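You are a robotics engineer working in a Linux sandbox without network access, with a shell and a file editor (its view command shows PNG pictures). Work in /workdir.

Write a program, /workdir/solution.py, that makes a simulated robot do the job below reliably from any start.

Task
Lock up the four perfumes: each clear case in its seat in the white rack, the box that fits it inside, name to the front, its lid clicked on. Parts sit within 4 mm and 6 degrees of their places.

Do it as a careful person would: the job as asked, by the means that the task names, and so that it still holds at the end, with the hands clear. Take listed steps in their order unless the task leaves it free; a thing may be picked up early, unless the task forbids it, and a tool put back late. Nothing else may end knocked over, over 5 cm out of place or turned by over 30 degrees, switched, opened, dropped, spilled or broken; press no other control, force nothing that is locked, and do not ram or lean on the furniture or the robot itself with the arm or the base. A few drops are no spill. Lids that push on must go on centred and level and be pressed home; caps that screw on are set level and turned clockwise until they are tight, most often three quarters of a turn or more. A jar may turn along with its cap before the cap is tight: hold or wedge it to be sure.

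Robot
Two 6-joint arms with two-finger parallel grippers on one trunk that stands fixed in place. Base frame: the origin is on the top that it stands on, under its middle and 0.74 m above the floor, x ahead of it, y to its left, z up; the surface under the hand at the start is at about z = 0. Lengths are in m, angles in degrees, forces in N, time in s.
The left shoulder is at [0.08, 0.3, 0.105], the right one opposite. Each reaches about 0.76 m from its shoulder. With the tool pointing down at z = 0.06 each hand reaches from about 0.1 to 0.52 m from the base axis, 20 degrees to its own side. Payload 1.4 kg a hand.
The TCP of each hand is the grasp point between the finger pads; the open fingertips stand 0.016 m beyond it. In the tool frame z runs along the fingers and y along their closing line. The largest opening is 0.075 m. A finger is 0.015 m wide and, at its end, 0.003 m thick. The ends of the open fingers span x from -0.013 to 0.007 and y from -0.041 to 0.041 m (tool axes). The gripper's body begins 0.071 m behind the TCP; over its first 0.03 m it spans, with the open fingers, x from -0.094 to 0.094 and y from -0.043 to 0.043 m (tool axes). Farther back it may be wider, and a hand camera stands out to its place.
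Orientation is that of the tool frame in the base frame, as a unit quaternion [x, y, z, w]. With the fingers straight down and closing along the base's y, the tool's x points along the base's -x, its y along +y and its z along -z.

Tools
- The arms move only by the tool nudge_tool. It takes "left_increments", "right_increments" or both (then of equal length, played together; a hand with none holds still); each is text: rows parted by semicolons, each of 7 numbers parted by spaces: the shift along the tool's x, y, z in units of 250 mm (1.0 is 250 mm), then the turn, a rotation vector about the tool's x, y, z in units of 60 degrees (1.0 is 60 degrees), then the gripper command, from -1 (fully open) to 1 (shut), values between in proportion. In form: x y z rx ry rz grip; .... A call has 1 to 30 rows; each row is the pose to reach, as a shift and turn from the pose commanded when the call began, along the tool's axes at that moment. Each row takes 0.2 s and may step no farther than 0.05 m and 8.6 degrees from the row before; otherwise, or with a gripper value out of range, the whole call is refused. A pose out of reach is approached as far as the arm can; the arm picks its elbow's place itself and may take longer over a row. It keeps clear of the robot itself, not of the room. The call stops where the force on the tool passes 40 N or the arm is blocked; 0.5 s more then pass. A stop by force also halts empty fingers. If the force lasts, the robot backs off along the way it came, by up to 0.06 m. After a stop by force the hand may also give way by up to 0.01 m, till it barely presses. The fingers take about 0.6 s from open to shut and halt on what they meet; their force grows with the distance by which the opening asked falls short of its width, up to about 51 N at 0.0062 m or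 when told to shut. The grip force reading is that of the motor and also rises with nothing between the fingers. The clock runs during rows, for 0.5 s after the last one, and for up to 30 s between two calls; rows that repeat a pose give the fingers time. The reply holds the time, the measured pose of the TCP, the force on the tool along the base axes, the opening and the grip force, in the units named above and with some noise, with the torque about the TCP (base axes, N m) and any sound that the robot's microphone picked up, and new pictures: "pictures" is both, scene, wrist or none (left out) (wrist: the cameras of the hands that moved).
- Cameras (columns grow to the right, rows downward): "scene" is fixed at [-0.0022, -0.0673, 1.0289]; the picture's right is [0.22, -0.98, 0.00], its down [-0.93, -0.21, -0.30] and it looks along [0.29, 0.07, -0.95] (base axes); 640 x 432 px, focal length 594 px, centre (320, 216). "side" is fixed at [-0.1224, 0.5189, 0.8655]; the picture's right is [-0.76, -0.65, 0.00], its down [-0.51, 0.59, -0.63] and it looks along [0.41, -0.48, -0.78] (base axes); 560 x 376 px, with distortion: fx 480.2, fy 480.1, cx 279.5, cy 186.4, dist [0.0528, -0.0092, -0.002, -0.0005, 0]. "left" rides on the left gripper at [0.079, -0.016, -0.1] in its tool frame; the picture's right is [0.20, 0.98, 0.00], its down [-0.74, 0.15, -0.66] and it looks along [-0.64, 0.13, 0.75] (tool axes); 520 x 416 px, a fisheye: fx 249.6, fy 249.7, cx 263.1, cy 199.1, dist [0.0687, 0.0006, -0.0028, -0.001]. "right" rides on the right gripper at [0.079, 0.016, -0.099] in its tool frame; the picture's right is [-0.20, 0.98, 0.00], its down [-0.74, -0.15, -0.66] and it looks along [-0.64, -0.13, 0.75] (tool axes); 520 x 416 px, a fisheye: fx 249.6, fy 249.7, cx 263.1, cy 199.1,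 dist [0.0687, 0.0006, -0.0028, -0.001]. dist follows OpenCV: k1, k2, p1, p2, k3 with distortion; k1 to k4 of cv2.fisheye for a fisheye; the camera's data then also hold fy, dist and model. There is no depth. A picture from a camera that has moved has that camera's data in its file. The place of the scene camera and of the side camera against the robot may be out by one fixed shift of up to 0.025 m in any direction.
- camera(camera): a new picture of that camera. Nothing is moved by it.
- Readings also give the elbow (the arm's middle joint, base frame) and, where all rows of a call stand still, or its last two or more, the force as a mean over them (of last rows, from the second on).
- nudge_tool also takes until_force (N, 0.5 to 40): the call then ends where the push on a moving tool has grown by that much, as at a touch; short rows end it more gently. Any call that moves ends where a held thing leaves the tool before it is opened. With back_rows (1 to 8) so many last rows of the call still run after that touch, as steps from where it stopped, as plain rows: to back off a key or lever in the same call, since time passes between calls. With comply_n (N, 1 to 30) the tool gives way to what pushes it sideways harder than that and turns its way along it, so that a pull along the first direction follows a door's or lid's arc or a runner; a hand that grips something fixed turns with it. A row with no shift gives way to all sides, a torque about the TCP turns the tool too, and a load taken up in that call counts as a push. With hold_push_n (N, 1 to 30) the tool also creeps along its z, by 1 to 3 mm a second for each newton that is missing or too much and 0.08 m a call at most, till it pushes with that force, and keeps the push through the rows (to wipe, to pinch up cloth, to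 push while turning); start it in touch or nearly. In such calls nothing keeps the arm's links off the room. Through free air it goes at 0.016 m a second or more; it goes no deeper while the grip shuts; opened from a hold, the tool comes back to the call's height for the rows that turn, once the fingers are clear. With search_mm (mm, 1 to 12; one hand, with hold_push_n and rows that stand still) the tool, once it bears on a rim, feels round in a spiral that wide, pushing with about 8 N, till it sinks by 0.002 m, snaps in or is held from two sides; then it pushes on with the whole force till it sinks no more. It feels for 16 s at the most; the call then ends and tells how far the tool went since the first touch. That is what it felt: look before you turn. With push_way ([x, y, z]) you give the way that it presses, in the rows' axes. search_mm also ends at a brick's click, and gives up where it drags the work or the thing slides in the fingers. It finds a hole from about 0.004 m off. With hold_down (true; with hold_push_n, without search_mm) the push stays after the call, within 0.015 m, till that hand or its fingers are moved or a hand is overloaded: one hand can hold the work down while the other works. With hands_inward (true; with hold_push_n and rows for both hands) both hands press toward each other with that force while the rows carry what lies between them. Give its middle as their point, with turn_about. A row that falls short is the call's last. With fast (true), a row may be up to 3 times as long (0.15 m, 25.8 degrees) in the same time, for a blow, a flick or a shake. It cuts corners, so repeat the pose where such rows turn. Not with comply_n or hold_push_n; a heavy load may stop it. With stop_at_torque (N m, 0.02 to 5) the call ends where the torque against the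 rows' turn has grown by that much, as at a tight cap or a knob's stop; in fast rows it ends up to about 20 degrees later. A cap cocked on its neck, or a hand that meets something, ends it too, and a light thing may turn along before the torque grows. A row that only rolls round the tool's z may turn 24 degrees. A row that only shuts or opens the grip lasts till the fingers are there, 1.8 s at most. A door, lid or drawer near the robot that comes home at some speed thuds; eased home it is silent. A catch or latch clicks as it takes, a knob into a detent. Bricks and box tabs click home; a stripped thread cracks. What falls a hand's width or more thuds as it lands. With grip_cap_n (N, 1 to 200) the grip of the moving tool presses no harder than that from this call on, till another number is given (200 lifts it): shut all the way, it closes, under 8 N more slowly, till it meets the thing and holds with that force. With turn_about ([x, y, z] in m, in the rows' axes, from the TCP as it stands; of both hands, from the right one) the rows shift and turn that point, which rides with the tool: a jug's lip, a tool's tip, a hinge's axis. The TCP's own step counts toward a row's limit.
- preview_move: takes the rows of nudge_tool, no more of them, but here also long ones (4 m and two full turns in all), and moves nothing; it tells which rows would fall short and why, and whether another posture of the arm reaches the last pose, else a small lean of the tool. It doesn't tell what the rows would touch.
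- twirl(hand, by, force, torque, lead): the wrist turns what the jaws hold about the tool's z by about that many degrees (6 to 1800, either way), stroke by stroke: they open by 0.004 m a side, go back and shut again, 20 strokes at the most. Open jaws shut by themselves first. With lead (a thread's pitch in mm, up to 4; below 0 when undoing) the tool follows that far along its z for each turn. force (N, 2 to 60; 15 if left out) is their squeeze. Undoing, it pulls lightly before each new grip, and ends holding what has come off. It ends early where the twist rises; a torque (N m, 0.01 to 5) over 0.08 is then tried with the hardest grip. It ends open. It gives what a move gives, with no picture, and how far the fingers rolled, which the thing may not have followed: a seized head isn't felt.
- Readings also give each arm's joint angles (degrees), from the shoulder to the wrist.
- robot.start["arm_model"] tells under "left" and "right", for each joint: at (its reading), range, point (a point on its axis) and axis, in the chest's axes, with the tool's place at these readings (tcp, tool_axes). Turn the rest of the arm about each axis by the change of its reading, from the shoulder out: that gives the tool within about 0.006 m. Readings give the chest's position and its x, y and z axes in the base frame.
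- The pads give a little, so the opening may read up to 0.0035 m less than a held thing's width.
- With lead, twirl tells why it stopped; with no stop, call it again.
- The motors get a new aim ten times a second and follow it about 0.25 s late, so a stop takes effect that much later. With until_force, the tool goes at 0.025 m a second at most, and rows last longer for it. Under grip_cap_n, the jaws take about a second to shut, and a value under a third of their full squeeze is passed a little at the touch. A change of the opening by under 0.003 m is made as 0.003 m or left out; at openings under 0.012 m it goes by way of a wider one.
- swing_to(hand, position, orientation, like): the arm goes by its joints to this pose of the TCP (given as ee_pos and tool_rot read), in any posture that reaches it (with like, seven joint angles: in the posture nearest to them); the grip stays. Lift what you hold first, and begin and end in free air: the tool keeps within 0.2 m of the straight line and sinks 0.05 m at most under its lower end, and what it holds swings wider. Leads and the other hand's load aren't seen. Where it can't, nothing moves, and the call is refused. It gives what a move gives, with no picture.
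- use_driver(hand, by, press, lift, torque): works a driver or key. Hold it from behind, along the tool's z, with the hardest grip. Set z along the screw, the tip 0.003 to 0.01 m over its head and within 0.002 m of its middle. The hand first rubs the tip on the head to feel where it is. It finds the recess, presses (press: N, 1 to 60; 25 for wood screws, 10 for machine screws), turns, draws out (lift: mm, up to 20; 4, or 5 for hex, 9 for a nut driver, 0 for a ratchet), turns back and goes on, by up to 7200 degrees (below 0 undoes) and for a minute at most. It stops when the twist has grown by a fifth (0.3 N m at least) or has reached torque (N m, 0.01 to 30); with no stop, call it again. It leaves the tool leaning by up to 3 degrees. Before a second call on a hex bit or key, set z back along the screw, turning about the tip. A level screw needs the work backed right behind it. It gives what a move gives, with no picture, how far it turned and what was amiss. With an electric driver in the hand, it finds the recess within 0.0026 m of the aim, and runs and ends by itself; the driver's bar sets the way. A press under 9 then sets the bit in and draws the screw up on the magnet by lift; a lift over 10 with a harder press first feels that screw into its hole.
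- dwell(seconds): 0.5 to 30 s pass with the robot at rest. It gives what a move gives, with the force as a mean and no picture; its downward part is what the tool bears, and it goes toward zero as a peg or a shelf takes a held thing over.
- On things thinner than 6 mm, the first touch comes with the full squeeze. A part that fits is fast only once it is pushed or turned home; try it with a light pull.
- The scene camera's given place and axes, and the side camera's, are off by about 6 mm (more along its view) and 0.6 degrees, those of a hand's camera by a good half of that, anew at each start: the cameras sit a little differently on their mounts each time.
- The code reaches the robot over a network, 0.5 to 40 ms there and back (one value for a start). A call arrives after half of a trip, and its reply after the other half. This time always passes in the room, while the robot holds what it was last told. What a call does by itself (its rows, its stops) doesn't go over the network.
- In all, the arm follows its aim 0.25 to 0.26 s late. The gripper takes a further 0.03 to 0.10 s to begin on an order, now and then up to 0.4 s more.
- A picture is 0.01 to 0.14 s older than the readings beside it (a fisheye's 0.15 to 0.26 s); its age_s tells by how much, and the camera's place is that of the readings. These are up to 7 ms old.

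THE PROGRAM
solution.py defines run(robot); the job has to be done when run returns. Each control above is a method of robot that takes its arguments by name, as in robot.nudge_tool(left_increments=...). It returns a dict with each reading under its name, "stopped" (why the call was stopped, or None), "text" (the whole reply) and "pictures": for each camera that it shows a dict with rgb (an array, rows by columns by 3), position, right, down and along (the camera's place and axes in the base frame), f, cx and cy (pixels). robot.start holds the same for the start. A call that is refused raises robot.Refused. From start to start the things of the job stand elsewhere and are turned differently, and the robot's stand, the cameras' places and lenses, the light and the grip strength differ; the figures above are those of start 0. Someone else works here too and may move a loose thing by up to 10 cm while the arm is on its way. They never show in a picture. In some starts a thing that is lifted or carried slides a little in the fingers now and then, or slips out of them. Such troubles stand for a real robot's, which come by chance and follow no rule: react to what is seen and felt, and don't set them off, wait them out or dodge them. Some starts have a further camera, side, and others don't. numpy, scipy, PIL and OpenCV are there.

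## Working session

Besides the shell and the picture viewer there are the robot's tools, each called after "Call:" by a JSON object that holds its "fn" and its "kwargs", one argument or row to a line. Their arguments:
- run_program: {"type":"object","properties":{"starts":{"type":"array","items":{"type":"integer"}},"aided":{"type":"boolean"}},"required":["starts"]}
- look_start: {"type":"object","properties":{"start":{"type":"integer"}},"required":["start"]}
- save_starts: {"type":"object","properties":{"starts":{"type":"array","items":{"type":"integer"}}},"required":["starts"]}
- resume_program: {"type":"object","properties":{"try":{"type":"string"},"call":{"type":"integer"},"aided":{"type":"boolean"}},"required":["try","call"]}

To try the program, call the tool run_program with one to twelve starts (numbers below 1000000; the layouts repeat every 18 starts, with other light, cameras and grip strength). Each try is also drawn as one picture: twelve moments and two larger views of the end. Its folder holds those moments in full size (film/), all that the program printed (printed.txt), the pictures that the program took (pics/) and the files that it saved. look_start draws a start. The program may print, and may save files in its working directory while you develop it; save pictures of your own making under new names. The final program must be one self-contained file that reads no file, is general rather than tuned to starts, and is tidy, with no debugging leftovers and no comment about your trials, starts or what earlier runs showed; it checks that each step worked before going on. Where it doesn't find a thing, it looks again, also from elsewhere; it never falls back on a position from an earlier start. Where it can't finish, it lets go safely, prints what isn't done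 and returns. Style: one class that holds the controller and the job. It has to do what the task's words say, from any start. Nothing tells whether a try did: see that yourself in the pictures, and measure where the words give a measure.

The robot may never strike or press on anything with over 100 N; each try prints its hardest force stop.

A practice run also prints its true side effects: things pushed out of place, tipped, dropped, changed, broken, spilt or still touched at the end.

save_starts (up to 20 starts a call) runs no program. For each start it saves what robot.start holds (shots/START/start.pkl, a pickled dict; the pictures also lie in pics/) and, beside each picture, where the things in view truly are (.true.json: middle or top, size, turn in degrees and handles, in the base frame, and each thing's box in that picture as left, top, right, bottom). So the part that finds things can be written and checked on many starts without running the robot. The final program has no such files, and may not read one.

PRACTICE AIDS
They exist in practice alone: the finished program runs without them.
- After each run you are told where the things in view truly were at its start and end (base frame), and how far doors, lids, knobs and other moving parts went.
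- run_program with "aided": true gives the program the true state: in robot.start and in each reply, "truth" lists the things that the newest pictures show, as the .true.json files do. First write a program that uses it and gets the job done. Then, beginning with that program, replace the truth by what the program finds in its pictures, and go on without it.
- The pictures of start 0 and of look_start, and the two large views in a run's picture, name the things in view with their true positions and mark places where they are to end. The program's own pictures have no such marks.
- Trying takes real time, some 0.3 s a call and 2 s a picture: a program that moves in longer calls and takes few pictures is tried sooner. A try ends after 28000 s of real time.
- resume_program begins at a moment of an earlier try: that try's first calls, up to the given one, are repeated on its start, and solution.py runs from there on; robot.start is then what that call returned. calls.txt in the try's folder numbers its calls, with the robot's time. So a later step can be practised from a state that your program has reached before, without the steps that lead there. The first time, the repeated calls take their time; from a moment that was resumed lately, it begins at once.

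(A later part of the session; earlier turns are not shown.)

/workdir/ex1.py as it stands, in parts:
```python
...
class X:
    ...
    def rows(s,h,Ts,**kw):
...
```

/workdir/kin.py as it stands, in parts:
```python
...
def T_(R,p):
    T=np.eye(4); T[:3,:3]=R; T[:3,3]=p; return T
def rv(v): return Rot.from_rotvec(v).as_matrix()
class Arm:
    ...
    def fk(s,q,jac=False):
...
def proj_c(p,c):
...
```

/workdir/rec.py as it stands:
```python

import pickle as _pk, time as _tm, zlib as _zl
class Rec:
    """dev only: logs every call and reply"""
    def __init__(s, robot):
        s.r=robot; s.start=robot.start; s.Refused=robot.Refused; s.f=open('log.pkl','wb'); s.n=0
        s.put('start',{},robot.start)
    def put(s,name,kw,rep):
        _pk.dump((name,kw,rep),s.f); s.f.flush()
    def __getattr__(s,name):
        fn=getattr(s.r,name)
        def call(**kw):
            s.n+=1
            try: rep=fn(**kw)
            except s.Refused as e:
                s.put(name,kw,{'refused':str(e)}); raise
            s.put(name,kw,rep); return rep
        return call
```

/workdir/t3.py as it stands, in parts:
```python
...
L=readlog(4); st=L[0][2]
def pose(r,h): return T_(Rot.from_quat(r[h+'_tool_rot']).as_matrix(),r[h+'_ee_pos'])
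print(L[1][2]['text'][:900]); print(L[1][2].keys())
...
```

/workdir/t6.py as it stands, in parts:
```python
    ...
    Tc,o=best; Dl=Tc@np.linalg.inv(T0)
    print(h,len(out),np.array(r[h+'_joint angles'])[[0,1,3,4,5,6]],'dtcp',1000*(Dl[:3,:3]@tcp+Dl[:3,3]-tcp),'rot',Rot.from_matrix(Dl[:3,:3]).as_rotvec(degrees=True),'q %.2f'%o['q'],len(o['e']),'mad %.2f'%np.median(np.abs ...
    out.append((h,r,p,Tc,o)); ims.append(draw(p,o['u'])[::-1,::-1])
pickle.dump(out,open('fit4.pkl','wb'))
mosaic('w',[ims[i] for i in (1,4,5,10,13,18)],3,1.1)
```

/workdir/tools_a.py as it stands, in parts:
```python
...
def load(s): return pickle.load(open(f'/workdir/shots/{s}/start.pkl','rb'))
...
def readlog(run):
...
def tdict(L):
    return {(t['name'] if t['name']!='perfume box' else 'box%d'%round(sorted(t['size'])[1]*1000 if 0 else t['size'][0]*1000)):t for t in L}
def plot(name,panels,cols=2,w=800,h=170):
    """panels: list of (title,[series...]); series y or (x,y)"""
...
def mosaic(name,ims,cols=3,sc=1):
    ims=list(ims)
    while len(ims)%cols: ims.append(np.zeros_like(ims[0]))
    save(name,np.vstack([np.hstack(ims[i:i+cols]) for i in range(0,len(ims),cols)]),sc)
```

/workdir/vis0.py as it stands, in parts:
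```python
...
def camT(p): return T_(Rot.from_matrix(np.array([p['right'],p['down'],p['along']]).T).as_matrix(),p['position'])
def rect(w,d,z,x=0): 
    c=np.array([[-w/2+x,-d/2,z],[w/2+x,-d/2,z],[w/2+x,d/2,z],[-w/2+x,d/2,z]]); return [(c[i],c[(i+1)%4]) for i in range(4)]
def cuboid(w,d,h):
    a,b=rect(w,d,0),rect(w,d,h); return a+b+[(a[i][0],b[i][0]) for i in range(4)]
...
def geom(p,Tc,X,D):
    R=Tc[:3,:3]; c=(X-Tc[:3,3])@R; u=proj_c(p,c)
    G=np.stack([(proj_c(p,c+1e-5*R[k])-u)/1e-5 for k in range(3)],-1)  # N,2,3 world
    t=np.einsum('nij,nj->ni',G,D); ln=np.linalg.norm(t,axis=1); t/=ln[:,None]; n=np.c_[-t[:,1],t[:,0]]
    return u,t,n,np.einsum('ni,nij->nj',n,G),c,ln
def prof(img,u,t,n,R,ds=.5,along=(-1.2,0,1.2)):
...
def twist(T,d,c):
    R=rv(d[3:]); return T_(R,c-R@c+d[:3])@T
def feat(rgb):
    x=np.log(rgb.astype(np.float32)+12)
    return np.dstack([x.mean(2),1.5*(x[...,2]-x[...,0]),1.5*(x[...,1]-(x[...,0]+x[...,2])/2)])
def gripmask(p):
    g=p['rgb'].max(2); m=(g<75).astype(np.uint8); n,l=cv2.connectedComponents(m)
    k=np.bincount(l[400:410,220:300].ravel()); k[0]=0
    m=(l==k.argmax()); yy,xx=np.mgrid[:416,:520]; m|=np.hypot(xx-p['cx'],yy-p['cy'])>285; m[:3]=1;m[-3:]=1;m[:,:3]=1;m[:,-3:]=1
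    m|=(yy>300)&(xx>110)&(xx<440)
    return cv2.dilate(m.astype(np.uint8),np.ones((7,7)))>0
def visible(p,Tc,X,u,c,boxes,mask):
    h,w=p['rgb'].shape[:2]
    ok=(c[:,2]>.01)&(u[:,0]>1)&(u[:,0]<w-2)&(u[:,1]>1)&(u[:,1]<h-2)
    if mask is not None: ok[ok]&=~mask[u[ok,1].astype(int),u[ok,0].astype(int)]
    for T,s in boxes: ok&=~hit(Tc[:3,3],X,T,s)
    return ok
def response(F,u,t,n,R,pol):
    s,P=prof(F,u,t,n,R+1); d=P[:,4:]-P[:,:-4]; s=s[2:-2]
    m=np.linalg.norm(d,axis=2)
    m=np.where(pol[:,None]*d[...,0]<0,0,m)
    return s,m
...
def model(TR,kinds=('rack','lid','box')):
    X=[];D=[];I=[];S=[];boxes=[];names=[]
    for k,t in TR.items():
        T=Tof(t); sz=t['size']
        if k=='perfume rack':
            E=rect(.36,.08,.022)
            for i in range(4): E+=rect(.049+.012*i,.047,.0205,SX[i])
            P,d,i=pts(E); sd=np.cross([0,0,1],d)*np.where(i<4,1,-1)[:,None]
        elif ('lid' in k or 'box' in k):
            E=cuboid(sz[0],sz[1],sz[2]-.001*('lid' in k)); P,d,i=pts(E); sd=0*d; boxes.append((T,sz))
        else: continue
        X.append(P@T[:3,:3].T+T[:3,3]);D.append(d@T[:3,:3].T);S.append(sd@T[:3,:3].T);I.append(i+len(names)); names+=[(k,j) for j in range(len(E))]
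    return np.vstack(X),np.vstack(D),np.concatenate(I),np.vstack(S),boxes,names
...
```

View /workdir/v/w.png

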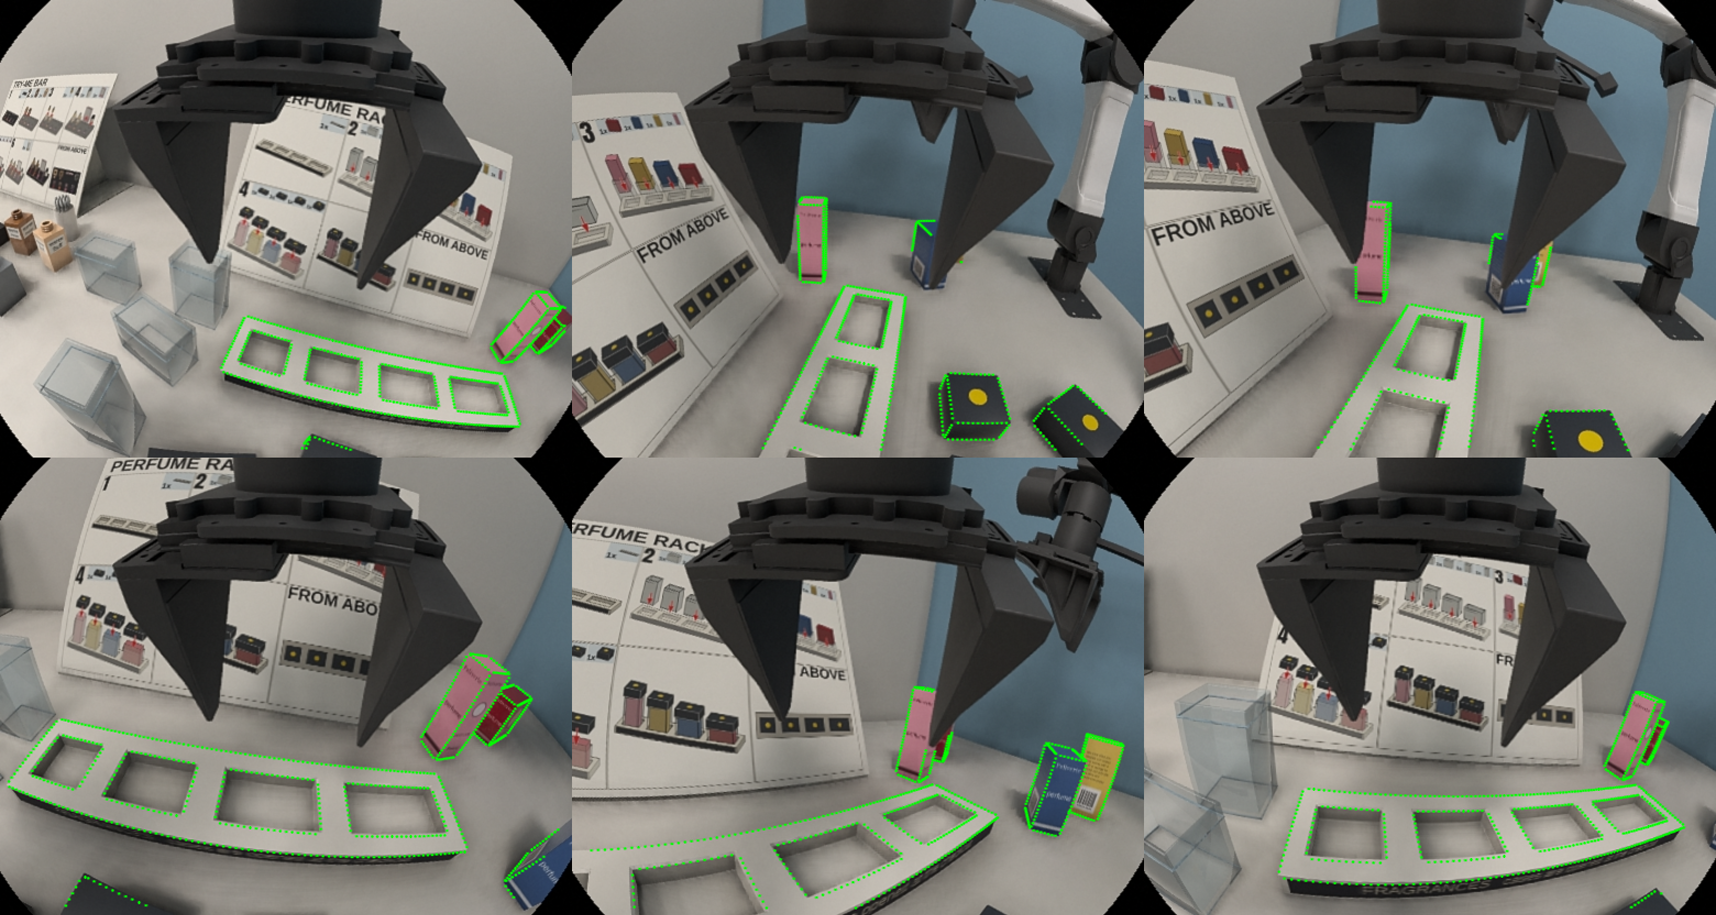

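```bash
cd /workdir; cat > t7.py <<'E'
from tools_a import *; from vis0 import *
np.set_printoptions(precision=2,suppress=True,linewidth=200)
L=readlog(4); st=L[0][2]; TR=tdict(st['truth'])
fits=pickle.load(open('fit4.pkl','rb'))
sel=[f for i,f in enumerate(fits) if i<23 or i>57]
objs=[k for k in TR if 'lid' in k or 'box' in k]
# global params
names=['rw','rd','rz','sz','sdx','sdy','s0','s1','s2','s3','lidw','lidd','lidh','boxw','boxd','boxh']+[f'{h}_{a}' for h in('left','right') for a in('f','fy','cx','cy','k1','k2')]+[f'{k}_{a}' for k in objs for a in 'xyr']+['rack_r']
ix={n:i for i,n in enumerate(names)}
def build(v):
    g=lambda n:v[ix[n]]; X=[];D=[];S=[];boxes=[]
    for k,t in TR.items():
        T=Tof(t); sz=np.array(t['size'])
        if k=='perfume rack':
            T=T@T_(rv([0,0,g('rack_r')]),[0,0,0])
            E=rect(.36+g('rw'),.08+g('rd'),.022+g('rz')); E0=rect(.36,.08,.022)
            for i in range(4): E+=rect(.049+.012*i+g('sdx'),.047+g('sdy'),.0205+g('sz'),SX[i]+g(f's{i}')); E0+=rect(.049+.012*i,.047,.0205)
        elif k in objs:
            T=T_(rv([0,0,g(k+'_r')])@T[:3,:3],T[:3,3]+[g(k+'_x'),g(k+'_y'),0]); c='lid' if 'lid' in k else 'box'
            sz=sz-[0,0,.001*(c=='lid')]; E0=cuboid(*sz); sz=sz+[g(c+'w'),g(c+'d'),g(c+'h')]; E=cuboid(*sz); boxes.append((T,sz))
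        else: continue
        for j,((a,b),(a0,b0)) in enumerate(zip(E,E0)):
            n=int(np.linalg.norm(b0-a0)/.004)-1; s=(np.arange(n)+1)/(n+1); d=(b-a)/np.linalg.norm(b-a)
            X.append((a+s[:,None]*(b-a))@T[:3,:3].T+T[:3,3]); D.append(np.tile(T[:3,:3]@d,(n,1)))
            S.append(np.cross([0,0,1],D[-1])*((1 if j<4 else -1) if k=='perfume rack' else 0))
    return np.vstack(X),np.vstack(D),np.vstack(S),boxes
def cam(p,h,v):
    g=lambda n:v[ix[h+'_'+n]]; q=dict(p); q['f']=p['f']+g('f'); q['fy']=p['fy']+g('f')+g('fy'); q['cx']=p['cx']+g('cx'); q['cy']=p['cy']+g('cy'); q['dist']=p['dist']+[g('k1'),g('k2'),0,0]; return q
import sys
free_int=int(sys.argv[1])
sig=np.array([.002]*16+([5,2,5,5,.03,.01] if free_int else [1e-6]*6)*2+[.001,.001,.01]*len(objs)+[.01]); sig[ix['rw']]=1e-5; sig[ix['rz']]=1e-5
v=np.zeros(len(names)); Ts=[f[3] for f in sel]; FF=[feat(f[2]['rgb']) for f in sel]; MM=[gripmask(f[2]) for f in sel]
for it in range(7):
    X,D,S,boxes=build(v); dX=[(build(v+1e-5*np.eye(len(v))[i])[0]-X)/1e-5 for i in range(len(v))]; dX=np.stack(dX,-1)
    H=np.diag(1/sig**2); b=-v/sig**2; keep=[]; mads=[]
    for j,(h,r,p,_,o) in enumerate(sel):
        q=cam(p,h,v); Tc=Ts[j]; u,t,n,g,c,ln=geom(q,Tc,X,D); ok=visible(q,Tc,X,u,c,boxes,MM[j]); u,t,n,g,c=u[ok],t[ok],n[ok],g[ok],c[ok]
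        s,m=response(FF[j],u,t,n,2.5,np.sign((g*S[ok]).sum(1)))
        k=np.clip((m*np.exp(-s**2/8)).argmax(1),1,len(s)-2); i=np.arange(len(k)); a,bb,c_=m[i,k-1],m[i,k],m[i,k+1]
        e=s[k]+.5*np.clip(.5*(a-c_)/np.minimum(a-2*bb+c_,-1e-6),-1,1); w=np.minimum(bb/.12,1)**2*(bb>.03)/(1+(e/.7)**2)
        Jc=-np.c_[g,np.cross(X[ok]-Tc[:3,3],g)]; Jg=np.einsum('ni,nij->nj',g,dX[ok])
        for a_ in ('f','fy','cx','cy','k1','k2'):
            vv=v.copy(); vv[ix[h+'_'+a_]]+=1e-4; Jg[:,ix[h+'_'+a_]]=((proj_c(cam(p,h,vv),c)-u)*n).sum(1)/1e-4
        A=np.linalg.inv(Jc.T@(Jc*w[:,None])+np.eye(6)*1e-3); B=Jc.T@(Jg*w[:,None]); bc=Jc.T@(w*e)
        H+=Jg.T@(Jg*w[:,None])-B.T@A@B; b+=Jg.T@(w*e)-B.T@A@bc; keep.append((A,B,bc)); mads.append(np.median(np.abs(e[w>.2])))
    d=np.linalg.solve(H,b); v+=d
    for j,(A,B,bc) in enumerate(keep): Ts[j]=twist(Ts[j],A@(bc-B@d),Ts[j][:3,3].copy())
    print(it,np.mean(mads[:23]),np.mean(mads[23:]))
sd=np.sqrt(np.diag(np.linalg.inv(H)))
print({n:round(v[i]*(1 if n.startswith(('left','right')) else 57.3 if n.endswith('_r') else 1000),3) for n,i in ix.items() if i<28 or n=='rack_r'}.__repr__().replace('np.float64',''))
pickle.dump([(f[0],f[1],f[2],T) for f,T in zip(sel,Ts)],open(f'fit4b{free_int}.pkl','wb'))
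E
python3 t7.py 0; python3 t7.py 1
```

```text
0 0.3072850469337857 0.3993752899749035
1 0.1994842820517395 0.28141735392537987
2 0.18994874847323998 0.2436408908529715
3 0.1882236431474271 0.23248349367217583
4 0.1884252273518106 0.2301084196025675
5 0.18754233938196432 0.22909419814294035
6 0.18605174448179163 0.2282750220461325
{'rw': (-0.0), 'rd': (0.678), 'rz': (-0.012), 'sz': (0.662), 'sdx': (-2.659), 'sdy': (-2.353), 's0': (0.271), 's1': (0.229), 's2': (-0.021), 's3': (-0.502), 'lidw': (-1.096), 'lidd': (-0.993), 'lidh': (1.319), 'boxw': (-0.558), 'boxd': (-0.707), 'boxh': (-0.588), 'left_f': (-0.0), 'left_fy': (-0.0), 'left_cx': (-0.0), 'left_cy': (0.0), 'left_k1': (-0.0), 'left_k2': (-0.0), 'right_f': (-0.0), 'right_fy': (-0.0), 'right_cx': (-0.0), 'right_cy': (-0.0), 'right_k1': (-0.0), 'right_k2': (-0.0), 'rack_r': (0.251)}
0 0.3072850469337857 0.3993752899749035
1 0.19542631085800088 0.2841850478540767
2 0.18761241047278696 0.24271865612403912
3 0.18842823025972946 0.23051933673295108
4 0.18781712521677432 0.22743510962887245
5 0.18661412531914917 0.22493320805105296
6 0.18685607531148454 0.22430732270533388
{'rw': (-0.0), 'rd': (0.69), 'rz': (-0.012), 'sz': (0.652), 'sdx': (-2.671), 'sdy': (-2.346), 's0': (0.319), 's1': (0.321), 's2': (0.015), 's3': (-0.5), 'lidw': (-1.073), 'lidd': (-0.96), 'lidh': (1.13), 'boxw': (-0.482), 'boxd': (-0.639), 'boxh': (-0.328), 'left_f': (-0.543), 'left_fy': (-0.153), 'left_cx': (-2.344), 'left_cy': (0.1), 'left_k1': (-0.004), 'left_k2': (0.004), 'right_f': (-0.837), 'right_fy': (-0.218), 'right_cx': (-1.759), 'right_cy': (-0.853), 'right_k1': (0.005), 'right_k2': (-0.005), 'rack_r': (0.28)}
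```

```bash
cd /workdir; cat > t8.py <<'E'
from tools_a import *; from vis0 import *
np.set_printoptions(precision=2,suppress=True,linewidth=200)
L=readlog(4); st=L[0][2]
F=pickle.load(open('fit4b0.pkl','rb'))
def pose(r,h): return T_(Rot.from_quat(r[h+'_tool_rot']).as_matrix(),r[h+'_ee_pos'])
def adj(p,c): # twist about c -> columns
    return np.block([[np.eye(3),-np.cross(np.eye(3),p-c).T*1],[np.zeros((3,3)),np.eye(3)]])
for h in ('left','right'):
    a=Arm(st,h); rows=[]; qp=None; dirs=np.zeros(6)
    for hh,r,p,Tc in F:
        if hh!=h: continue
        q=np.radians(r[h+'_joint angles'])[[0,1,3,4,5,6]]; T,J,P=a.fk(q,True); T0=camT(p)
        if qp is not None: dirs=np.clip(dirs+(q-qp)/np.radians(.4),-1,1)
        qp=q
        Dl=Tc@np.linalg.inv(T0); tcp=T[:3,3]; y=np.r_[Dl[:3,:3]@tcp+Dl[:3,3]-tcp,Rot.from_matrix(Dl[:3,:3]).as_rotvec()]
        R=T[:3,:3]
        Jm=np.block([[R,np.cross(R.T,tcp-tcp).T],[np.zeros((3,3)),R]])
        Jb=np.block([[np.eye(3),np.cross(np.eye(3),tcp-P[1]).T],[np.zeros((3,3)),np.eye(3)]])
        # gravity moment of a mass at hand centre
        cm=tcp-R[:,2]*.13; tau=np.array([np.dot(np.cross(cm-P[i],[0,0,-1]),J[3:,i]) for i in range(6)])
        rows.append((y,dict(off=(J,.04),mount=(Jm,np.repeat([.005,.04],3)),base=(Jb,np.repeat([.005,.02],3)),play=(J*dirs,.01),sag=(J*tau,.05),scale=(J*(q-a.at),.02),gsign=(J*np.tanh(tau/.01),.01))))
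    W=np.repeat([1/.001,1/.003],3)
    for use in (['off'],['mount'],['off','mount'],['off','mount','base'],['off','mount','play'],['off','mount','play','sag'],['off','mount','play','gsign'],['off','mount','play','scale'],['off','mount','base','play'],['off','mount','base','play','sag','scale','gsign']):
        A=np.vstack([np.hstack([r[1][k][0] for k in use])*W[:,None] for r in rows]); y=np.concatenate([r[0]*W for r in rows])
        s=np.concatenate([np.broadcast_to(rows[0][1][k][1],6) for k in use])
        Hi=np.linalg.inv(A.T@A+np.diag(1/s**2)); x=Hi@A.T@y; e=(y-A@x).reshape(-1,6)
        loo=np.array([np.linalg.solve(np.eye(6)-A[6*i:6*i+6]@Hi@A[6*i:6*i+6].T,e[i]) for i in range(len(e))])/W
        print(h,use,'loo rms mm',np.sqrt((loo[:,:3]**2).mean(0))*1000,'deg',np.degrees(np.sqrt((loo[:,3:]**2).mean(0))))
        if len(use)>5 or use==['off','mount','play']:
            for i,k in enumerate(use): print('     ',k,x[6*i:6*i+6]*(np.repeat([1000,57.3],3) if k in('mount','base') else 57.3))
E
python3 t8.py
```

```text
left ['off'] loo rms mm [2.47 2.82 4.57] deg [0.36 0.44 0.51]
left ['mount'] loo rms mm [4.77 4.23 2.16] deg [1.73 2.19 0.65]
left ['off', 'mount'] loo rms mm [2.37 3.11 3.75] deg [0.34 0.38 0.5 ]
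left ['off', 'mount', 'base'] loo rms mm [1.43 1.61 0.94] deg [0.31 0.35 0.48]
left ['off', 'mount', 'play'] loo rms mm [2.24 2.65 3.43] deg [0.31 0.37 0.26]
      off [ 0.27 -2.82  2.   -2.98 -2.15  1.09]
      mount [ 3.8  -1.69  6.33 -0.4  -0.49 -0.81]
      play [-0.07  0.17  0.15 -0.22 -0.37 -0.33]
left ['off', 'mount', 'play', 'sag'] loo rms mm [2.17 2.62 2.24] deg [0.28 0.47 0.25]
left ['off', 'mount', 'play', 'gsign'] loo rms mm [2.13 2.72 3.18] deg [0.23 0.37 0.21]
left ['off', 'mount', 'play', 'scale'] loo rms mm [1.69 1.87 1.95] deg [0.32 0.5  0.28]
left ['off', 'mount', 'base', 'play'] loo rms mm [1.07 0.84 1.16] deg [0.17 0.3  0.23]
left ['off', 'mount', 'base', 'play', 'sag', 'scale', 'gsign'] loo rms mm [1.13 0.97 1.21] deg [0.19 0.3  0.18]
      off [-0.25  0.58 -1.38 -3.22 -2.3   0.68]
      mount [-0.15 -1.3   0.18  0.01 -0.39 -0.47]
      base [-17.78   5.23  -0.62  -0.01  -0.29   0.3 ]
      play [-0.14 -0.01  0.01 -0.32 -0.26 -0.27]
      sag [ 0.    0.84 -0.06 -0.37  1.18  0.18]
      scale [-0.04 -0.43 -0.06  0.15 -0.43 -0.16]
      gsign [ 0.    0.04 -0.09  0.19 -0.11  0.72]
right ['off'] loo rms mm [2.3  4.98 2.01] deg [0.38 0.46 0.38]
right ['mount'] loo rms mm [1.33 1.66 1.77] deg [1.13 1.12 0.32]
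right ['off', 'mount'] loo rms mm [1.66 2.   1.27] deg [0.37 0.33 0.37]
right ['off', 'mount', 'base'] loo rms mm [1.2  1.54 0.96] deg [0.28 0.29 0.35]
right ['off', 'mount', 'play'] loo rms mm [1.59 1.03 1.07] deg [0.3  0.27 0.15]
      off [ 1.22  0.37 -0.13  0.18  3.07 -0.63]
      mount [ 3.82  5.6  -4.26 -0.    0.16 -1.53]
      play [-0.21 -0.07  0.08 -0.2  -0.18 -0.22]
right ['off', 'mount', 'play', 'sag'] loo rms mm [1.52 1.   0.98] deg [0.28 0.26 0.15]
right ['off', 'mount', 'play', 'gsign'] loo rms mm [1.61 1.07 1.08] deg [0.28 0.26 0.16]
right ['off', 'mount', 'play', 'scale'] loo rms mm [1.31 0.96 1.13] deg [0.29 0.28 0.2 ]
right ['off', 'mount', 'base', 'play'] loo rms mm [0.66 0.61 0.73] deg [0.16 0.24 0.19]
right ['off', 'mount', 'base', 'play', 'sag', 'scale', 'gsign'] loo rms mm [0.67 0.64 0.76] deg [0.19 0.23 0.21]
      off [ 0.58  0.15 -0.52  0.92  2.32 -0.88]
      mount [ 3.05  5.21 -3.04 -0.08  0.03 -1.72]
      base [-0.16  3.49 -2.31 -0.06 -1.04 -0.02]
      play [-0.17 -0.05  0.03 -0.24 -0.19 -0.2 ]
      sag [0.   1.57 1.19 0.38 0.11 0.17]
      scale [-0.05 -0.07  0.18  0.24 -0.05 -0.02]
      gsign [ 0.    0.01 -0.03  0.17 -0.08  0.67]
```

```bash
cd /workdir
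cat > ak.py <<'E'

SIDE={'left':1,'right':-1}
FORE=np.hypot(.245,.06); BEND=np.arctan2(.06,.245)
def afk(h,q):
    s=SIDE[h]; q=np.asarray(q); 
    Rz=rv([0,0,-s*q[0]]); p=np.array([.06,.3*s,.105])+Rz@[.02,0,0]
    R=Rz@rv([0,q[1],0]); p=p+R@[0,0,.264]
    R=R@rv([0,q[2]-np.pi/2,0]); p=p+R@[.245,0,.06]
    R=R@rv([0,q[3],0]); p=p+R@[.074,0,0]
    R=R@rv([0,0,s*(q[4]-np.pi/2)])@rv([-s*q[5],0,0]); p=p+R@[.1663,0,-.044]
    return T_(R@np.array([[0,0,1],[0,1,0],[-1,0,0.]]),p)
def aik(h,T):
    s=SIDE[h]; x,z=T[...,:3,0],T[...,:3,2]
    W=T[...,:3,3]-.1663*z-.044*x-[.06,.3*s,.105]; az=np.arctan2(W[...,1],W[...,0]); c,n=np.cos(az),np.sin(az)
    zr,zt=c*z[...,0]+n*z[...,1],c*z[...,1]-n*z[...,0]; pitch=np.arctan2(-z[...,2],zr); yaw=np.arcsin(np.clip(zt,-1,1))
    r=np.hypot(W[...,0],W[...,1])-.02-.074*np.cos(pitch); u=W[...,2]+.074*np.sin(pitch); d=np.hypot(r,u)
    q2=np.arctan2(r,u)-np.arccos(np.clip((d*d+.264**2-FORE**2)/(2*d*.264),-1,1))
    q3=np.arccos(np.clip((d*d-.264**2-FORE**2)/(2*FORE*.264),-1,1))+BEND
    up=np.stack([c*np.sin(pitch),n*np.sin(pitch),np.cos(pitch)],-1)
    roll=np.arctan2((T[...,:3,1]*up).sum(-1),-(x*up).sum(-1))
    return np.stack([-s*az,q2,q3,pitch-q2-q3+np.pi/2,np.pi/2+s*yaw,-s*roll],-1)
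E
cat > t9.py <<'E'
from tools_a import *; from kin import *
exec(open('ak.py').read())
np.set_printoptions(precision=2,suppress=True,linewidth=200)
def pose(r,h): return T_(Rot.from_quat(r[h+'_tool_rot']).as_matrix(),r[h+'_ee_pos'])
L=readlog(4)
for h in SIDE:
    E=[];E2=[]
    for n,kw,r in L:
        if h+'_increments' in kw:
            q=np.radians(r[h+'_joint angles'])[[0,1,3,4,5,6]]; T=pose(r,h)
            E.append(np.degrees(aik(h,T)-q)); E2.append((afk(h,q)-T)[:3,3]*1000); assert np.abs(aik(h,afk(h,q))-q).max()<1e-6
    print(np.mean(E,0),np.std(E,0),np.mean(E2,0),np.std(E2,0))
E
python3 t9.py
cat > ex2.py <<'E'
def tool(p,az,tilt):
    x=np.array([np.cos(np.radians(az)),np.sin(np.radians(az)),0]); z=np.array([0,0,-1.]); y=np.cross(z,x)
    return T_(np.c_[x,y,z]@rv([0,-np.radians(tilt),0]),p)
def pose(r,h): return T_(Rot.from_quat(r[h+'_tool_rot']).as_matrix(),r[h+'_ee_pos'])
class X:
    def __init__(s,robot):
        s.r=robot; s.last=robot.start; s.cmd={h:pose(s.last,h) for h in('left','right')}; s.g={'left':-1,'right':-1}; s.log=[]
    def rows(s,h,Q,tag=None,**kw):
        for i in range(0,len(Q),30):
            C=s.cmd[h]; out=[]
            for q in Q[i:i+30]:
                T=afk(h,q); D=np.linalg.inv(C)@T
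                out.append(' '.join('%.6f'%v for v in [*(D[:3,3]/.25),*(Rot.from_matrix(D[:3,:3]).as_rotvec(degrees=True)/60),s.g[h]]))
            s.last=s.r.nudge_tool(**{h+'_increments':';'.join(out)},**kw); s.cmd[h]=T
            if s.last['stopped']: print('STOP',s.last['text']); s.cmd[h]=pose(s.last,h); break
        s.log.append((tag,h,np.array(Q[-1]),aik(h,pose(s.last,h)),s.last[h+'_force']))
    def joint(s,h,T,**kw):
        q0=aik(h,s.cmd[h]); q=aik(h,T); print(h,np.degrees(q).round())
        n=int(np.abs(q-q0).sum()/.1)+1
        s.rows(h,[q0+(q-q0)*k/n for k in range(1,n+1)]+[q],**kw); return q
    def pic(s,c): return s.r.camera(camera=c)
def run(robot):
    robot=Rec(robot); x=X(robot)
    for h,sg in (('left',1),('right',-1)):
        x.joint(h,tool([.34,.3*sg,.22],180,20))
    h='left'; q0=x.joint(h,tool([.33,.05,.2],120,25))
    for j in range(6):
        q=q0.copy()
        for d in [1]*22+[-1]*36+[1]*14:
            q[j]+=d*np.radians(.1 if j==0 else .2); x.rows(h,[q],tag=('stair',j))
    rng=np.random.default_rng(1)
    for k in range(40):
        qa=aik(h,x.cmd[h]); q=q0+np.radians(rng.uniform(-5,5,6)); n=(2,6)[k%2]
        while np.abs(q-qa).sum()/n>.14: n+=1
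        x.rows(h,[qa+(q-qa)*i/n for i in range(1,n+1)],tag=('rand',n)); x.rows(h,[q,q,q],tag=('wait',n))
    _pk.dump(x.log,open('j.pkl','wb'))
    x.joint('left',tool([.3,.1,.24],100,60))
    for g in (-1,0,1):
        x.g['left']=g; x.rows('left',[aik('left',x.cmd['left'])]*3); x.pic('left')
    x.g['left']=-1; x.rows('left',[aik('left',x.cmd['left'])]*3)
    for p,az,t in (([.3,-.08,.26],-100,55),([.3,-.08,.2],-100,70),([.22,-.05,.25],-130,50),([.4,-.08,.25],-80,60)):
        x.joint('right',tool(p,az,t)); x.pic('right'); x.pic('left')
    x.pic('scene'); x.pic('side')
    for g in (0,1):
        x.g['right']=g; x.rows('right',[aik('right',x.cmd['right'])]*3); x.pic('right')
E
cat kin.py ak.py rec.py ex2.py > solution.py
```

```text
[ 0.    0.01 -0.03  0.03  0.02  0.01] [0.04 0.07 0.1  0.09 0.05 0.06] [-0.02 -0.02 -0.06] [0.21 0.23 0.25]
[-0.   -0.    0.01 -0.    0.   -0.  ] [0.04 0.08 0.1  0.09 0.06 0.06] [0.01 0.03 0.04] [0.23 0.21 0.31]
```

Call:
{"fn": "run_program", "kwargs": {
  "starts": [22],
  "aided": true
}}

```text
start 22: the program ran to its end; ended at 477 s after 545 calls; force stops 0; side effects: none; picture: runs/005_start22/film.png
truly, at the start (base frame, m): perfume rack middle [0.393, -0.001, 0.011], turned -92.0 degrees; tall security case middle [0.268, 0.252, 0.054], turned 96.0 degrees; perfume box middle [0.485, -0.225, 0.059], turned -79.0 degrees; slim security case middle [0.441, 0.237, 0.046], turned -93.0 degrees; perfume box middle [0.273, -0.347, 0.051], turned 4.0 degrees; broad security case middle [0.427, 0.368, 0.038], turned -88.0 degrees; perfume box middle [0.315, -0.263, 0.043], turned -68.0 degrees; squat security case middle [0.363, 0.255, 0.03], turned -106.0 degrees; perfume box middle [0.525, -0.346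, 0.035], turned -66.0 degrees; tall case lid middle [0.279, -0.033, 0.015], turned -87.0 degrees; slim case lid middle [0.286, 0.056, 0.015], turned -100.0 degrees; broad case lid middle [0.175, -0.006, 0.015], turned -60.0 degrees; squat case lid middle [0.25, 0.159, 0.015], turned -73.0 degrees; buff tester bottle middle [0.43, 0.49, 0.037], turned -99.0 degrees; bottle pump middle [0.33, 0.503, 0.052], turned -90.0 degrees; pump holder middle [0.33, 0.535, 0.028], turned -90.0 degrees
truly, at the end (base frame, m): perfume rack middle [0.393, -0.001, 0.011], turned -92.0 degrees; tall security case middle [0.268, 0.252, 0.054], turned 96.0 degrees; perfume box middle [0.485, -0.225, 0.059], turned -79.0 degrees; slim security case middle [0.441, 0.237, 0.046], turned -93.0 degrees; perfume box middle [0.273, -0.347, 0.051], turned 4.0 degrees; broad security case middle [0.427, 0.368, 0.038], turned -88.0 degrees; perfume box middle [0.315, -0.263, 0.043], turned -68.0 degrees; squat security case middle [0.363, 0.255, 0.03], turned -106.0 degrees; perfume box middle [0.525, -0.346, 0.035], turned -66.0 degrees; tall case lid middle [0.279, -0.033, 0.015], turned -87.0 degrees; slim case lid middle [0.286, 0.056, 0.015], turned -100.0 degrees; broad case lid middle [0.175, -0.006, 0.015], turned -60.0 degrees; squat case lid middle [0.25, 0.159, 0.015], turned -73.0 degrees; perfume rack leaflet middle [0.614, 0.044, 0.133], turned -94.0 degrees; bottle pump middle [0.33, 0.503, 0.052], turned -90.0 degrees
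left [-0. -3. 86. 78. 90. -0.]
right [ 0. -3. 86. 78. 90.  0.]
left [ 41.  10.  77.  69.  82. -17.]
left [ 20. -18. 108.  49.  41. -41.]
right [ 27. -13.  97.  56.  49. -38.]
right [ 21. -23. 128.  20.  36. -30.]
right [ 61. -25. 107.  49.  98.   7.]
right [ 15.  25.  56.  90.  30. -79.]
```

```bash
cd /workdir; cat > t10.py <<'E'
from tools_a import *
J=pickle.load(open('runs/005_start22/j.pkl','rb'))
pan=[]
for j in range(6):
    S=[l for l in J if l[0]==('stair',j)]; c=np.degrees([l[2][j] for l in S]); q=np.degrees([l[3][j] for l in S])
    pan.append((f'J{j+1} stair cmd / meas',[c-c[0],q-c[0]]))
    R=[l for l in J if l[0] and l[0][0]=='rand']; W=[l for l in J if l[0] and l[0][0]=='wait']
    c=np.degrees([l[2][j] for l in R]); q=np.degrees([l[3][j] for l in R]); w=np.degrees([l[3][j] for l in W])
    d=c[1:]-w[:-1]
    pan.append((f'J{j+1} cmd-meas vs cmd-prev meas',[(d,(c-q)[1:]),(d,(c-w)[1:])]))
plot('w',pan,h=180)
E
python3 t10.py
```

```text
(no output)
```

View /workdir/v/w.png

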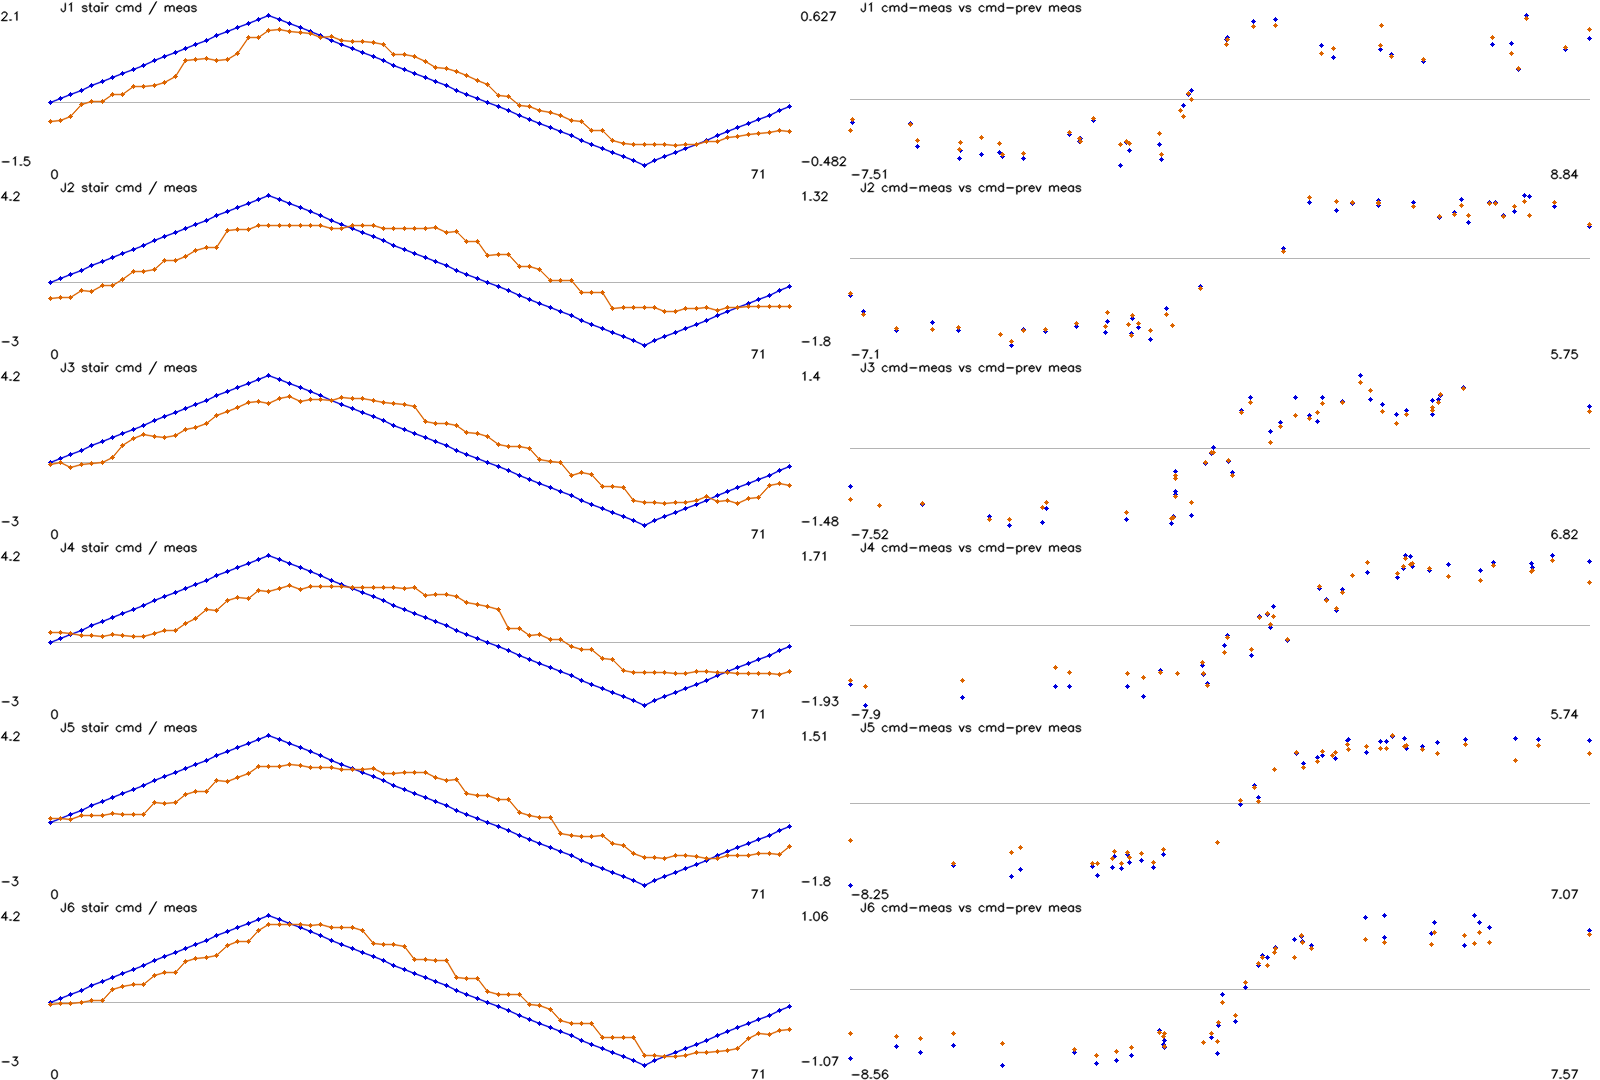

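```bash
cd /workdir
cat > t11.py <<'E'
from tools_a import *
L=readlog(5)
P=[(kw['camera'],r['pictures'][kw['camera']]) for n,kw,r in L[1:] if n=='camera']
print([c for c,p in P])
mosaic('w',[P[i][1]['rgb'][::-1,::-1] for i in (0,1,2,3,7,10)],3,1.25)
E
python3 t11.py
```

```text
['left', 'left', 'left', 'right', 'left', 'right', 'left', 'right', 'left', 'right', 'left', 'scene', 'side', 'right', 'right']
```

View /workdir/v/w.png

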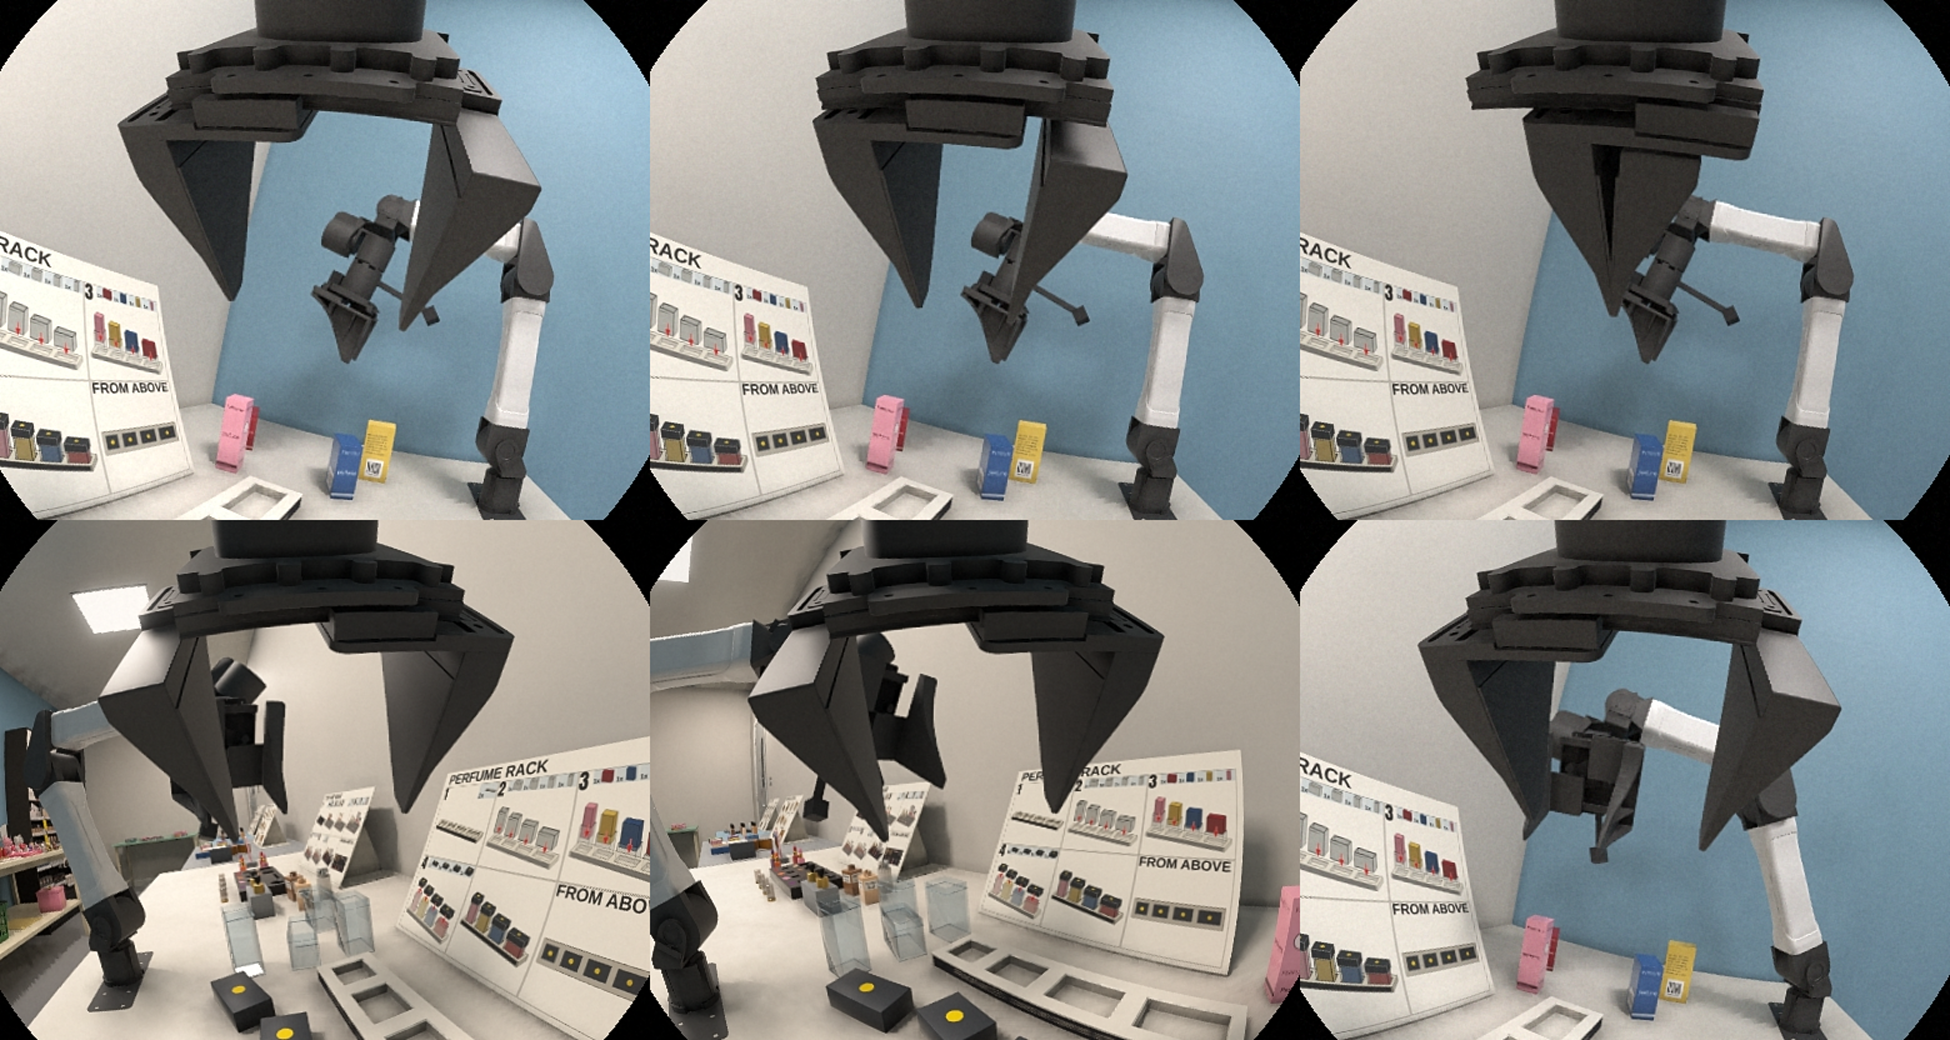

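```bash
cd /workdir; cat > t12.py <<'E'
from tools_a import *; from vis0 import *
from scipy.optimize import least_squares
np.set_printoptions(precision=1,suppress=True,linewidth=200)
def pose(r,h): return T_(Rot.from_quat(r[h+'_tool_rot']).as_matrix(),r[h+'_ee_pos'])
L=readlog(5); P=[];last=None
for n,kw,r in L:
    if n=='camera': P.append((kw['camera'],r['pictures'][kw['camera']],last))
    else: last=r
M={}
for h in ('left','right'):
    Ms=[np.linalg.inv(pose(r,h))@camT(p) for c,p,r in P if c==h]; M[h]=T_(Rot.from_matrix([m[:3,:3] for m in Ms]).mean().as_matrix(),np.mean([m[:3,3] for m in Ms],0)); print(h,M[h].round(4).tolist())
print([P[i][2]['left_grip_width'] for i in range(3)])
def tri(sg,obs):
    def f(X):
        o=[]
        for i,(x,y) in obs.items():
            w=P[i][2]['left_grip_width']; c=(X+[0,sg*w/2,0]-M['left'][:3,3])@M['left'][:3,:3]
            o+=list(proj_c(P[i][1],c)-[519.4-x/1.25,415.4-y/1.25])
        return o
    r=least_squares(f,[0,0,-.02]); return r.x*1000,np.abs(r.fun).max()
for nm,sg,o in (('tipR',-1,{0:(403,330),1:(366,322),2:(319,315)}),('outR',-1,{0:(540,187),1:(477,175),2:(400,163)}),('midR',-1,{0:(475,172),1:(400,165)}),('topR',-1,{0:(431,124),1:(394,120)}),
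   ('tipL',1,{0:(232,300),1:(271,307),2:(312,315)}),('outL',1,{0:(119,125),1:(163,121),2:(223,121)}),('out2L',1,{0:(135,183),1:(178,182),2:(235,182)}),('inL',1,{0:(173,148),1:(225,145),2:(291,148)})):
    print(nm,*tri(sg,o))
def z(im,x,y,w=100,h=100): return cv2.resize((255*(im[y:y+h,x:x+w]/255.)**.6).astype(np.uint8),(600,600),interpolation=cv2.INTER_CUBIC)
a=P[0][1]['rgb'][::-1,::-1]; b=P[10][1]['rgb'][::-1,::-1]; c=P[1][1]['rgb'][::-1,::-1]
mosaic('w',[z(c,235,150,150,150),z(b,160,120,170,170),z(P[11][1]['rgb'],170,30,260,260)],3)
E
python3 t12.py
```

```text
left [[0.2031, -0.7384, -0.6431, 0.0778], [0.9792, 0.1533, 0.1332, -0.0175], [0.0002, -0.6567, 0.7541, -0.0997], [0.0, 0.0, 0.0, 1.0]]
right [[-0.2024, -0.7384, -0.6433, 0.078], [0.9793, -0.1526, -0.133, 0.0156], [0.0001, -0.6569, 0.754, -0.0991], [0.0, 0.0, 0.0, 1.0]]
[0.0751, 0.0381, 0.0]
tipR [ 4.1 -2.3 16.9] 2.3688192079545445
outR [  7.1 -23.2 -62.2] 1.443788870447861
midR [  8.8  -3.8 -63. ] 2.260137909721152
topR [-76.5  -3.8 -41.4] 0.5897637545452312
tipL [ 6.3  0.8 14.3] 0.47946276391496667
outL [  5.9  23.6 -69.1] 1.009323244362065
out2L [  9.5  21.9 -50.8] 2.9251607634764696
inL [  4.5   5.8 -60.8] 2.382798466703207
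```

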